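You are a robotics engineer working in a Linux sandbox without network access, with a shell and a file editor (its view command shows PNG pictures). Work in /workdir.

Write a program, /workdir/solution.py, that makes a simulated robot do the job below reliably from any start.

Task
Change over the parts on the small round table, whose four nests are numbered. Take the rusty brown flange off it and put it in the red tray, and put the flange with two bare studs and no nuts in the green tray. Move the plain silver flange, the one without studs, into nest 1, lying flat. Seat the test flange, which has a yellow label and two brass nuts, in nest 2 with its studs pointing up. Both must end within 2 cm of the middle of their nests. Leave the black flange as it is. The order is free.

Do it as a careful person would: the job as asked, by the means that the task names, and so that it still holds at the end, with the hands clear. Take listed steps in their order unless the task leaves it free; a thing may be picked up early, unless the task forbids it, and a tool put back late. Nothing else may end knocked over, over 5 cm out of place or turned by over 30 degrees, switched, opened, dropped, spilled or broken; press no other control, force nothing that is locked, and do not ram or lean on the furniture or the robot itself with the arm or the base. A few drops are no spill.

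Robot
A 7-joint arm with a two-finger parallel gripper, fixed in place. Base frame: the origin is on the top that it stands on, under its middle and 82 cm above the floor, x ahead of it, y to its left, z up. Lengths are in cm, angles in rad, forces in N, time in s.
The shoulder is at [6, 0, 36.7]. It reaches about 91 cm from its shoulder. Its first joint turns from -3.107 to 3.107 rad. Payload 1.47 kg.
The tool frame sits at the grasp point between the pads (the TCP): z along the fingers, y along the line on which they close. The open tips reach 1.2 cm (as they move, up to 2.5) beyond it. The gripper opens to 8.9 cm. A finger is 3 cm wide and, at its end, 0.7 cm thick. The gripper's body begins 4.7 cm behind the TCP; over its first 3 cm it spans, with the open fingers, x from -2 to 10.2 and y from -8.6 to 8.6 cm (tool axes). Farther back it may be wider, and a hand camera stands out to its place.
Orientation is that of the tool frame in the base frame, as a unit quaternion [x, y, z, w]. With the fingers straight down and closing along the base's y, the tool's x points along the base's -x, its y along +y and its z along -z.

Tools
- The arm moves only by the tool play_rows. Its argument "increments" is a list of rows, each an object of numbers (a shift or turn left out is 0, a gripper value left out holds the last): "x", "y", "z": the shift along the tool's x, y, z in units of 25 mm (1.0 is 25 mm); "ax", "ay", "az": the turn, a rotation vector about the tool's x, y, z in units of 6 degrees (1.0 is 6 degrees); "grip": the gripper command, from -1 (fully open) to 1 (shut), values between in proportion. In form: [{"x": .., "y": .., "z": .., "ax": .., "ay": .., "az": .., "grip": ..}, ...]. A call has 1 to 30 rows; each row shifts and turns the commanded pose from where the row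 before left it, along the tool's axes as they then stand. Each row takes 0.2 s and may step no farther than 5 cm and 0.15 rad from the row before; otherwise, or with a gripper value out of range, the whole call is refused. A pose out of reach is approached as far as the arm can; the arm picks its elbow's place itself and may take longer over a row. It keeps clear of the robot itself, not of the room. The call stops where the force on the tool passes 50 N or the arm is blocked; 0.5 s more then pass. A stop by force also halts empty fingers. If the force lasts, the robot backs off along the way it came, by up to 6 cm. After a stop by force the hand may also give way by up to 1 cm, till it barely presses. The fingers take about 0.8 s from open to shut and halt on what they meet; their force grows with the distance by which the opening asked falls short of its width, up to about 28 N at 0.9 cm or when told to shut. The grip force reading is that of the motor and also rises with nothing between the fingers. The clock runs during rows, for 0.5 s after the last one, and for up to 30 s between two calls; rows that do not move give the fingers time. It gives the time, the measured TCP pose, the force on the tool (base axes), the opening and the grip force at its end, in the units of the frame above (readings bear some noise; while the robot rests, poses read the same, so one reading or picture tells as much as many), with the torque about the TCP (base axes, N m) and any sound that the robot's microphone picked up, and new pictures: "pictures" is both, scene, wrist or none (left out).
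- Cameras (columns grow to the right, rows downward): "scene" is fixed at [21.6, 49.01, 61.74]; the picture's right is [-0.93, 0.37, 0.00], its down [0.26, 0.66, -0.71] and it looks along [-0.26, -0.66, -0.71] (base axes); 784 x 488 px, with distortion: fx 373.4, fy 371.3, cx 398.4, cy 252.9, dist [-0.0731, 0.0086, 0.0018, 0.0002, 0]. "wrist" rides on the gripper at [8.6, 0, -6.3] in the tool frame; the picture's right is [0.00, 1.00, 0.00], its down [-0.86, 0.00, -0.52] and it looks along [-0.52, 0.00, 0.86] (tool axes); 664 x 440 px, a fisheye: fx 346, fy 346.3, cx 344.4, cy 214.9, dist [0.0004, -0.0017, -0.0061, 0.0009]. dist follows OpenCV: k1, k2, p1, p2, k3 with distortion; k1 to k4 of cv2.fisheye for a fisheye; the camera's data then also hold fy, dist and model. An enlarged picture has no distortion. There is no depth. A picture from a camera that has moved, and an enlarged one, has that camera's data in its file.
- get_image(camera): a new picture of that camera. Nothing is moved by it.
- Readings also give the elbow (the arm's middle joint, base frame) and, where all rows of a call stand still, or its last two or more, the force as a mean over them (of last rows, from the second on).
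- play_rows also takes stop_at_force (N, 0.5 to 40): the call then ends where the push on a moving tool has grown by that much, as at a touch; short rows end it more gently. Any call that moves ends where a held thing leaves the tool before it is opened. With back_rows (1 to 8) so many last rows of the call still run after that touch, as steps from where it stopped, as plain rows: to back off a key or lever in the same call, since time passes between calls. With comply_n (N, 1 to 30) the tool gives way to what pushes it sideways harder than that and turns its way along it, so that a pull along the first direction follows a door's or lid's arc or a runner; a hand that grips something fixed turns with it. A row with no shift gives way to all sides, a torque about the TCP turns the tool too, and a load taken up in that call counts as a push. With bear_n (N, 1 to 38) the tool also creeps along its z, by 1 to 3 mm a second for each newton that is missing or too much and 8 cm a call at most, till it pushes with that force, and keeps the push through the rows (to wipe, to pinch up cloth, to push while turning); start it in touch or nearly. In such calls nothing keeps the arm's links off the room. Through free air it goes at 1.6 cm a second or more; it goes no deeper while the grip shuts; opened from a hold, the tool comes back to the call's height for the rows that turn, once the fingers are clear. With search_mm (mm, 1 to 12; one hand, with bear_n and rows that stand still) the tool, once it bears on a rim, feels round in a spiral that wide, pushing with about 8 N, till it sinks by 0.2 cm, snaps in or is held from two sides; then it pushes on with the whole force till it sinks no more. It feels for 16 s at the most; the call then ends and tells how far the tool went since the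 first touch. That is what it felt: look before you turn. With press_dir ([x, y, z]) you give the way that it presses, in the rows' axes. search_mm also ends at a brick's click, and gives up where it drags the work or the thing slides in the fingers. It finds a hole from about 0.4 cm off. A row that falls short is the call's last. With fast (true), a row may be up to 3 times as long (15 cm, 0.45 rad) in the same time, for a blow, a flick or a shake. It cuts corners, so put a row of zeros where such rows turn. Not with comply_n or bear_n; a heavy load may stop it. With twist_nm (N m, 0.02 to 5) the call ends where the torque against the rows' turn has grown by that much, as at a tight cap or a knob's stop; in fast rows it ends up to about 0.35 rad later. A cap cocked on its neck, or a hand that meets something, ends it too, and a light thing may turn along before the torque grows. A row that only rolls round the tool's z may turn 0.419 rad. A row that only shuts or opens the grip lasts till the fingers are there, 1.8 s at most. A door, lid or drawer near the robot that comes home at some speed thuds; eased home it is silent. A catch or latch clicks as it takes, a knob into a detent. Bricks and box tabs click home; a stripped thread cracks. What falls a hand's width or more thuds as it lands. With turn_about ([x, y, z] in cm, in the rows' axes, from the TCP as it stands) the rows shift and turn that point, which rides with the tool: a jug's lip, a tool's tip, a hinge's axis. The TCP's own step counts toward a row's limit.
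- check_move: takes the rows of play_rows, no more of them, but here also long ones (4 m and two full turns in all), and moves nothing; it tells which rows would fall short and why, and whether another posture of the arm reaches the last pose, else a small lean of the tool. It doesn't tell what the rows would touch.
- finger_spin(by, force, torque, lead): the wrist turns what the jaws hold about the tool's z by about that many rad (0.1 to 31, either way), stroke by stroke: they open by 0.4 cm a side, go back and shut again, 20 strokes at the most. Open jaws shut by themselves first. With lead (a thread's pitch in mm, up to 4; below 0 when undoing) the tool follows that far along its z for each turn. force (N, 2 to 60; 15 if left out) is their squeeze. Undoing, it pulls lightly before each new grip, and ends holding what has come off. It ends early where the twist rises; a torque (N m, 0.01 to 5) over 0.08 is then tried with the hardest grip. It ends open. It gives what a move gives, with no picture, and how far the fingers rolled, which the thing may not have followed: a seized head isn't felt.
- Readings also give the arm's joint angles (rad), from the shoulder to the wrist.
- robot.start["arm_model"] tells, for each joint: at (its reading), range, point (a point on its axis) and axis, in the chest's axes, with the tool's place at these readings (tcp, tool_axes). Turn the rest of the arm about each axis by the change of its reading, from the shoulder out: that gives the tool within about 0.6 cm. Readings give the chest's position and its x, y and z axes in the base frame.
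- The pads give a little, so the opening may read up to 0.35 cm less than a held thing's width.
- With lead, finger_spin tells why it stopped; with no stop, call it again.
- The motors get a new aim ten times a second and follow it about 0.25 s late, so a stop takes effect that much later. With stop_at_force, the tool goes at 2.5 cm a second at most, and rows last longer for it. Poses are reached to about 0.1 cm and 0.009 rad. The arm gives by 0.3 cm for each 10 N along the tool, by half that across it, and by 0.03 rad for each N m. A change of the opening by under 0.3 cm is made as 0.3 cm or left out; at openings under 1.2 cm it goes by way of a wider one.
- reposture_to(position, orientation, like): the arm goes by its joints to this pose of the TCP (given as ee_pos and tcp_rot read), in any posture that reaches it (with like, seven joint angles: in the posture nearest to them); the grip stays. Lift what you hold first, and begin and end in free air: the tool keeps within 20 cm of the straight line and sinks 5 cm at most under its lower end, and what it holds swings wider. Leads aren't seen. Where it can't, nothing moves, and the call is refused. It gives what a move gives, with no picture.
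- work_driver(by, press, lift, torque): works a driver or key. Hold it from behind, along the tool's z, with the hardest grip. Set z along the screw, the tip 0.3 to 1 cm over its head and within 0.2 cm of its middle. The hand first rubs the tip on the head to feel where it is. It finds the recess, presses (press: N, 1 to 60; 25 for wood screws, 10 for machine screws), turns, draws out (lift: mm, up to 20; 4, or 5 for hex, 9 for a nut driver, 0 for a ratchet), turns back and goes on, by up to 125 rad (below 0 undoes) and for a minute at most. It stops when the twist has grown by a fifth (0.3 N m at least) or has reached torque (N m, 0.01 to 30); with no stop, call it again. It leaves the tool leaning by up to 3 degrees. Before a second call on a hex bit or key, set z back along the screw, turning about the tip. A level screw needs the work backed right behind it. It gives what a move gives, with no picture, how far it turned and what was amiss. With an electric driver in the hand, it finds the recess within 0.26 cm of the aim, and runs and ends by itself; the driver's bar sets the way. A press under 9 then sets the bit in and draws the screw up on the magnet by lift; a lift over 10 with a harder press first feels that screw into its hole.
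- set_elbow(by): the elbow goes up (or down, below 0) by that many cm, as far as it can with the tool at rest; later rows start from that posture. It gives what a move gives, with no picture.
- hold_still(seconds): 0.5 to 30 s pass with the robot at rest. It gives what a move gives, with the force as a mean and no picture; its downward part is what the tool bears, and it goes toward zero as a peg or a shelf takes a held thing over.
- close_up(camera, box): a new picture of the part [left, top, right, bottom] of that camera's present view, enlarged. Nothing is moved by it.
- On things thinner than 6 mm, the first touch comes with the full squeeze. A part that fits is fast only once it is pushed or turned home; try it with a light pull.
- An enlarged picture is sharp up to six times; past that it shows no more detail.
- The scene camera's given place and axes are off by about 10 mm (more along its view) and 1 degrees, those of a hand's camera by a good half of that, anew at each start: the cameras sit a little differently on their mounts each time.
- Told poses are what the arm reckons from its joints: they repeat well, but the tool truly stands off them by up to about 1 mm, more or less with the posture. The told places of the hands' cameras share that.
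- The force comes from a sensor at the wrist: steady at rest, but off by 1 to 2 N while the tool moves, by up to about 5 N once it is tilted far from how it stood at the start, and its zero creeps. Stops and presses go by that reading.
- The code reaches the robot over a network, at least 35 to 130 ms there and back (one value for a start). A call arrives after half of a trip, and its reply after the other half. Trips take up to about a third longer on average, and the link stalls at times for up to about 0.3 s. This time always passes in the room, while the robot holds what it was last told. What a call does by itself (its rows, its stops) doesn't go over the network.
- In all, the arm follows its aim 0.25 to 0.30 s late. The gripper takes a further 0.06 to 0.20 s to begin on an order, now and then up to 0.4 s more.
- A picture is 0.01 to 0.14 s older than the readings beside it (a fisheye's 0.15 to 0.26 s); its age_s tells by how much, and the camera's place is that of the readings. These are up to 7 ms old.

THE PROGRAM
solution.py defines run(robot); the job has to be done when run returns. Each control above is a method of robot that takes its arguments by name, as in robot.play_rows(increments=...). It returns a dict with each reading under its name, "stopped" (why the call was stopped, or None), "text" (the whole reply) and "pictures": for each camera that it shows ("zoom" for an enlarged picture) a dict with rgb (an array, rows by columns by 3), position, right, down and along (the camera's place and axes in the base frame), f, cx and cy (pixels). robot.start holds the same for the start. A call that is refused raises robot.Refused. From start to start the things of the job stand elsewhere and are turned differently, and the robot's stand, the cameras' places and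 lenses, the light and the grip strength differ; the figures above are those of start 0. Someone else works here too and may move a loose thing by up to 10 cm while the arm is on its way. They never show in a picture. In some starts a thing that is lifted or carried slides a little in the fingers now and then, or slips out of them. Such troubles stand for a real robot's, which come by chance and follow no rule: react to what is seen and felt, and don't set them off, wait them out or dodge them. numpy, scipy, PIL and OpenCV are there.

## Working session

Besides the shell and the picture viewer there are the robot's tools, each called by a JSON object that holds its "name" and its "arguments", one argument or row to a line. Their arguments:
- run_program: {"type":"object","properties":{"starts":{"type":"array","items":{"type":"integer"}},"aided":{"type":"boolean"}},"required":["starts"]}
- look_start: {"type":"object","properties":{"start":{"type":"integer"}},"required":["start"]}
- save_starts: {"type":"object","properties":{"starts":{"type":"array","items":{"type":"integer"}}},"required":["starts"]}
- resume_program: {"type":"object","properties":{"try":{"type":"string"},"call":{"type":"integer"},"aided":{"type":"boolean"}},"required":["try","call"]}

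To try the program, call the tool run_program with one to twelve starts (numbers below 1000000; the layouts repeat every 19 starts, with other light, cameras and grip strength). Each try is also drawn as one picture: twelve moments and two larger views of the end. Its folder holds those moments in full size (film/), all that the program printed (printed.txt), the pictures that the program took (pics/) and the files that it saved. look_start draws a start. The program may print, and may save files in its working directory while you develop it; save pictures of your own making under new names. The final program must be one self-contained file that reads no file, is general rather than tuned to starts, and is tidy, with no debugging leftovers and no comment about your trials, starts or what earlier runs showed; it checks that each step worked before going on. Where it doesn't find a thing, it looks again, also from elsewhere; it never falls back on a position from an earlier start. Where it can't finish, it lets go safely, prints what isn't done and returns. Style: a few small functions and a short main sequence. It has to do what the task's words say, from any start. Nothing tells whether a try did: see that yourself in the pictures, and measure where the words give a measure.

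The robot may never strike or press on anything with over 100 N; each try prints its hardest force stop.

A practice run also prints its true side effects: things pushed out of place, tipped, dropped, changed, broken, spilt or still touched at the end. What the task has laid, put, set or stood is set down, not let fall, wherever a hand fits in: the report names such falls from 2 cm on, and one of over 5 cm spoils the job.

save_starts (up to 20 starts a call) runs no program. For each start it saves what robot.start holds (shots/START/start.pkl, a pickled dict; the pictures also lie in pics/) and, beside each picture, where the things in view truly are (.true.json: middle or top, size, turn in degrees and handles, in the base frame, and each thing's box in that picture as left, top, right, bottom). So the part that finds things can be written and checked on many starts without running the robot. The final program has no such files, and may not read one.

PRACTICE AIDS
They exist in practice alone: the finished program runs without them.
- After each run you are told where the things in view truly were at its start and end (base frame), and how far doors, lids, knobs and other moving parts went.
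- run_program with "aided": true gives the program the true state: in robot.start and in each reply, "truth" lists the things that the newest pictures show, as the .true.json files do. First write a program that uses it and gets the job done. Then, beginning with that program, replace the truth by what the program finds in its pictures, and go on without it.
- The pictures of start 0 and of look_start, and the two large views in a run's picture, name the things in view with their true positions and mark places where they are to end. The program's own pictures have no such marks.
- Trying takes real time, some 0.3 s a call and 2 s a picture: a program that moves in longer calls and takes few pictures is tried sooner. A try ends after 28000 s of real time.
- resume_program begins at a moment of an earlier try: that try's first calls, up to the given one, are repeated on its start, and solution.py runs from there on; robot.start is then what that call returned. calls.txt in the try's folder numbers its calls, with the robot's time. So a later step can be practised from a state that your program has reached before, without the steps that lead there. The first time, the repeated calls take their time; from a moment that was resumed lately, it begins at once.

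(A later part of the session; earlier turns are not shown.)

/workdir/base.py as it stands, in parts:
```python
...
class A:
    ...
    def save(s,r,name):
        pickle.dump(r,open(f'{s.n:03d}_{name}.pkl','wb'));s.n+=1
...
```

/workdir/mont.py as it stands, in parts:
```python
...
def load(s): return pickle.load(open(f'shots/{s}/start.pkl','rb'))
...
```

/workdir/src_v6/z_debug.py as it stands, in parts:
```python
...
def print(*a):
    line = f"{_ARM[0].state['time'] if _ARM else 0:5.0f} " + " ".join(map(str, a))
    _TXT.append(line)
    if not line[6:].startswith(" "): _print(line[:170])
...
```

```bash
cd /workdir; python3 - <<'E'
from PIL import Image, ImageDraw
im=Image.new('RGB',(480*3,300*4))
for i,s in enumerate(range(334,346)):
    f=Image.open(f'runs/038_start{s}/film.png'); w,h=f.size
    import glob
    p=Image.open(sorted(glob.glob(f'runs/038_start{s}/film/*.png'))[-1]).convert('RGB').resize((480,300))
    ImageDraw.Draw(p).text((5,5),str(s),fill='yellow'); im.paste(p,((i%3)*480,(i//3)*300))
im.save('v/a.png')
E
grep -n -B9 -A2 reposture runs/038_start335/calls.txt | cut -d- -f2- | tr '\n' ';' | sed 's/ s play_rows/p/g; s/ s get_image/i/g'
```

```text
1 1.4p;2:2 5.2 s reposture_to;3 8.1p;4 9.2p;-;154 348.2i;155 355.9p;156 356.1i;157 361.7p;158 361.8i;159 369.9p;160 372.2p;161 373.1p;162 373.9p;163:163 377.2 s reposture_to;164 383.1p;165 383.3i;-;216 519.3p;217 519.4i;218 524.8p;219 524.9i;220 531.4p;221 531.5i;222 536.9p;223 537.0i;224 540.3p;225:225 542.2 s reposture_to;
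```

View /workdir/v/a.png

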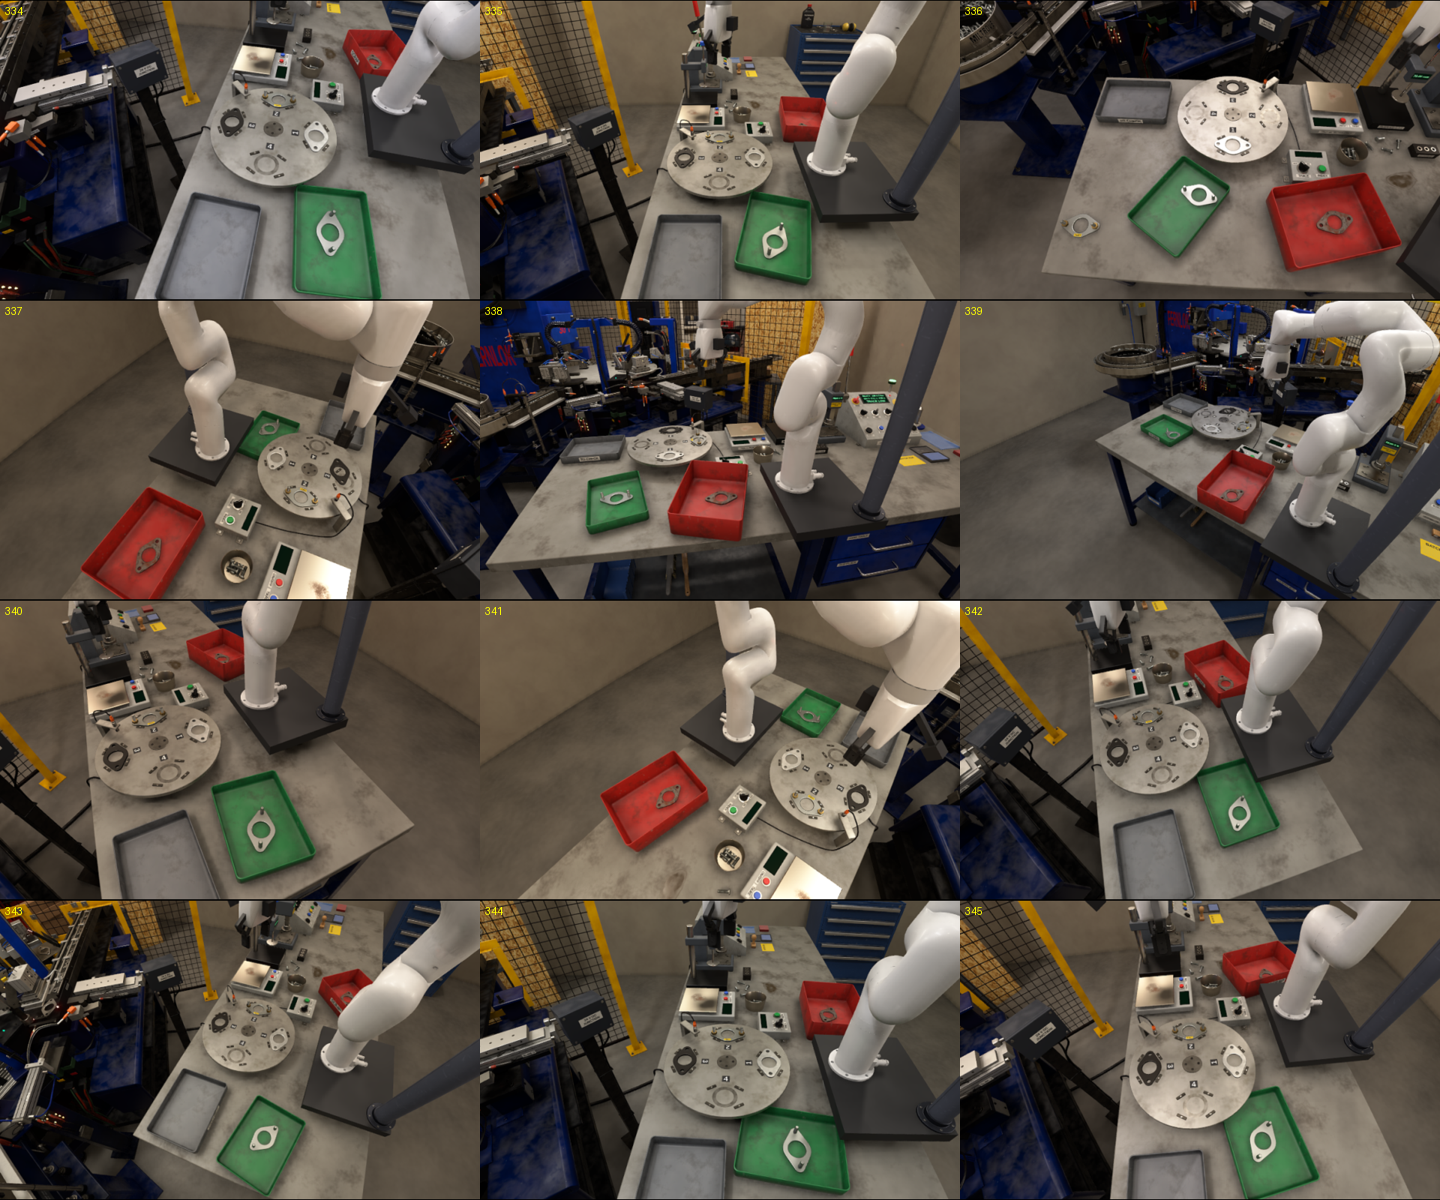

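```bash
cd /workdir; cp solution.py solution_final_v6.py; cat > solution.py <<'E'
def run(robot):
    print(robot.start["text"])
E
python3 - <<'E'
import json,glob,numpy as np
for f in sorted(glob.glob('/workdir/runs/038_start335/pics/*_wrist.json')):
    j=json.load(open(f)); n=int(f.split('/')[-1][:3])
    if 170<n<215:
        r,d,a=map(np.array,(j['right'],j['down'],j['along']))
        x=-0.86*d-0.52*a; z=-0.52*d+0.86*a
        print(n,(np.array(j['position'])-8.6*x+6.3*z).round(1),np.degrees(np.arctan2(x[1],x[0])).round(0))
E
```

```text
172 [28.7 -7.4  9.9] -91.0
179 [28.9 -8.5 22.3] -81.0
181 [29.6 -6.2 22.3] 45.0
183 [ 43.4 -21.1  24.1] -30.0
186 [49.4 -9.4 34.5] -13.0
188 [47.6 33.2 34.4] 38.0
190 [ 43.9 -46.8  34.9] -51.0
193 [  5.1 -51.3  34.3] -91.0
201 [ 43.1 -21.2  24.1] -30.0
203 [49.5 -9.5 34.6] -12.0
205 [47.7 33.2 34.5] 38.0
207 [ 43.7 -46.9  35.5] -51.0
210 [  5.  -51.3  34.5] -91.0
213 [ 5.4 37.1 34.9] 91.0
```

{"name": "resume_program", "arguments": {
  "try": "038_start335",
  "call": 159
}}

```text
start 335: the program ran to its end; ended at 370 s after 0 calls; force stops 0; side effects: none; picture: runs/039_start335/film.png
truly, at the start (base frame, cm): rusty flange middle [28.7, -7.5, 7.1], turned -90.0 degrees; zinc-plated flange middle [41.5, 5.3, 7.1], turned 180.0 degrees; round table nest one top [28.7, -7.5, 6.8], turned -90.0 degrees; bare studded flange middle [41.2, -20.3, 8.5], turned 0.0 degrees; green tray top [25.2, 21.2, 0.3], turned -104.0 degrees; studded test flange middle [-2.9, 27.2, 1.7], turned -90.0 degrees; round table nest two top [41.5, -20.3, 6.8], turned 0.0 degrees; blackened flange middle [54.3, -7.5, 7.1], turned 90.0 degrees; small round table middle [41.5, -7.5, 6.2], turned to -0.0 degrees (shut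 0.0, open 360.0); round table power switch middle [23.1, -29.8, 5.2], turned to 0.0 degrees (shut 0.0, open 90.0)
truly, at the end (base frame, cm): rusty flange middle [2.0, -37.1, 0.7], turned -90.0 degrees; zinc-plated flange middle [28.8, -7.5, 7.1], turned 90.0 degrees; round table nest one top [28.7, -7.5, 6.8], turned -90.0 degrees; bare studded flange middle [25.7, 23.4, 2.1], turned 60.0 degrees; green tray top [25.2, 21.2, 0.3], turned -104.0 degrees; studded test flange middle [-2.9, 27.2, 1.7], turned -90.0 degrees; round table nest two top [41.5, -20.3, 6.8], turned 0.0 degrees; blackened flange middle [54.3, -7.5, 7.1], turned 90.0 degrees; grey tray middle [50.0, 29.0, 2.0], turned -90.0 degrees; green tray middle [25.2, 21.2, 2.0], turned -104.0 degrees; small round table middle [41.5, -7.5, 6.2], turned to -0.0 degrees (shut 0.0, open 360.0)
truly, parts that move: small round table turns from 0 (shut) to 360 (open) degrees: -0 at the start, -0 to -0 on the way, -0 at the end; round table power switch turns from 0 (shut) to 90 (open) degrees: 0 at the start, 0 to 0 on the way, 0 at the end; round table index button slides from 0 (shut) to 4 (open) mm: -0 at the start, -0 to -0 on the way, -0 at the end; scale power button slides from 0 (shut) to 4 (open) mm: -0 at the start, -0 to -0 on the way, -0 at the end; scale pan slides from 0 (shut) to 8 (open) mm: -0 at the start, -0 to -0 on the way, -0 at the end; scale tare button slides from 0 (shut) to 4 (open) mm: -0 at the start, -0 to -0 on the way, -0 at the end; gauge plunger slides from 0 (shut) to 70 (open) mm: 0 at the start, 0 to 0 on the way, 0 at the end
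time: 369.9
ee_pos: [41.49, 21.95, 34.91]
tcp_rot: [0.963, 0.271, -0.001, -0.003]
force: [0.7, 0.2, 0.2]
wrist_torque: [-0.02, 0.11, 0.0]
opening: 8.23
finger_force: 0.1
joint angles: [2.279, 0.63, -1.976, 2.14, 0.597, 1.332, -0.489]
elbow: [-0.5, 15.02, 61.61]
joints allow a turn about the tool's z of: [0.0, -2.793]
chest position: [-0.0, -0.0, 36.7]
chest axes: [[1.0, 0.0, 0.0], [0.0, 1.0, 0.0], [0.0, 0.0, 1.0]]
```

```bash
cd /workdir; cp solution_final_v6.py solution.py; md5sum solution.py runs/038_start345/solution.py
```

```text
500c3973ec075ead81af24a55f3d011f  solution.py
500c3973ec075ead81af24a55f3d011f  runs/038_start345/solution.py
```

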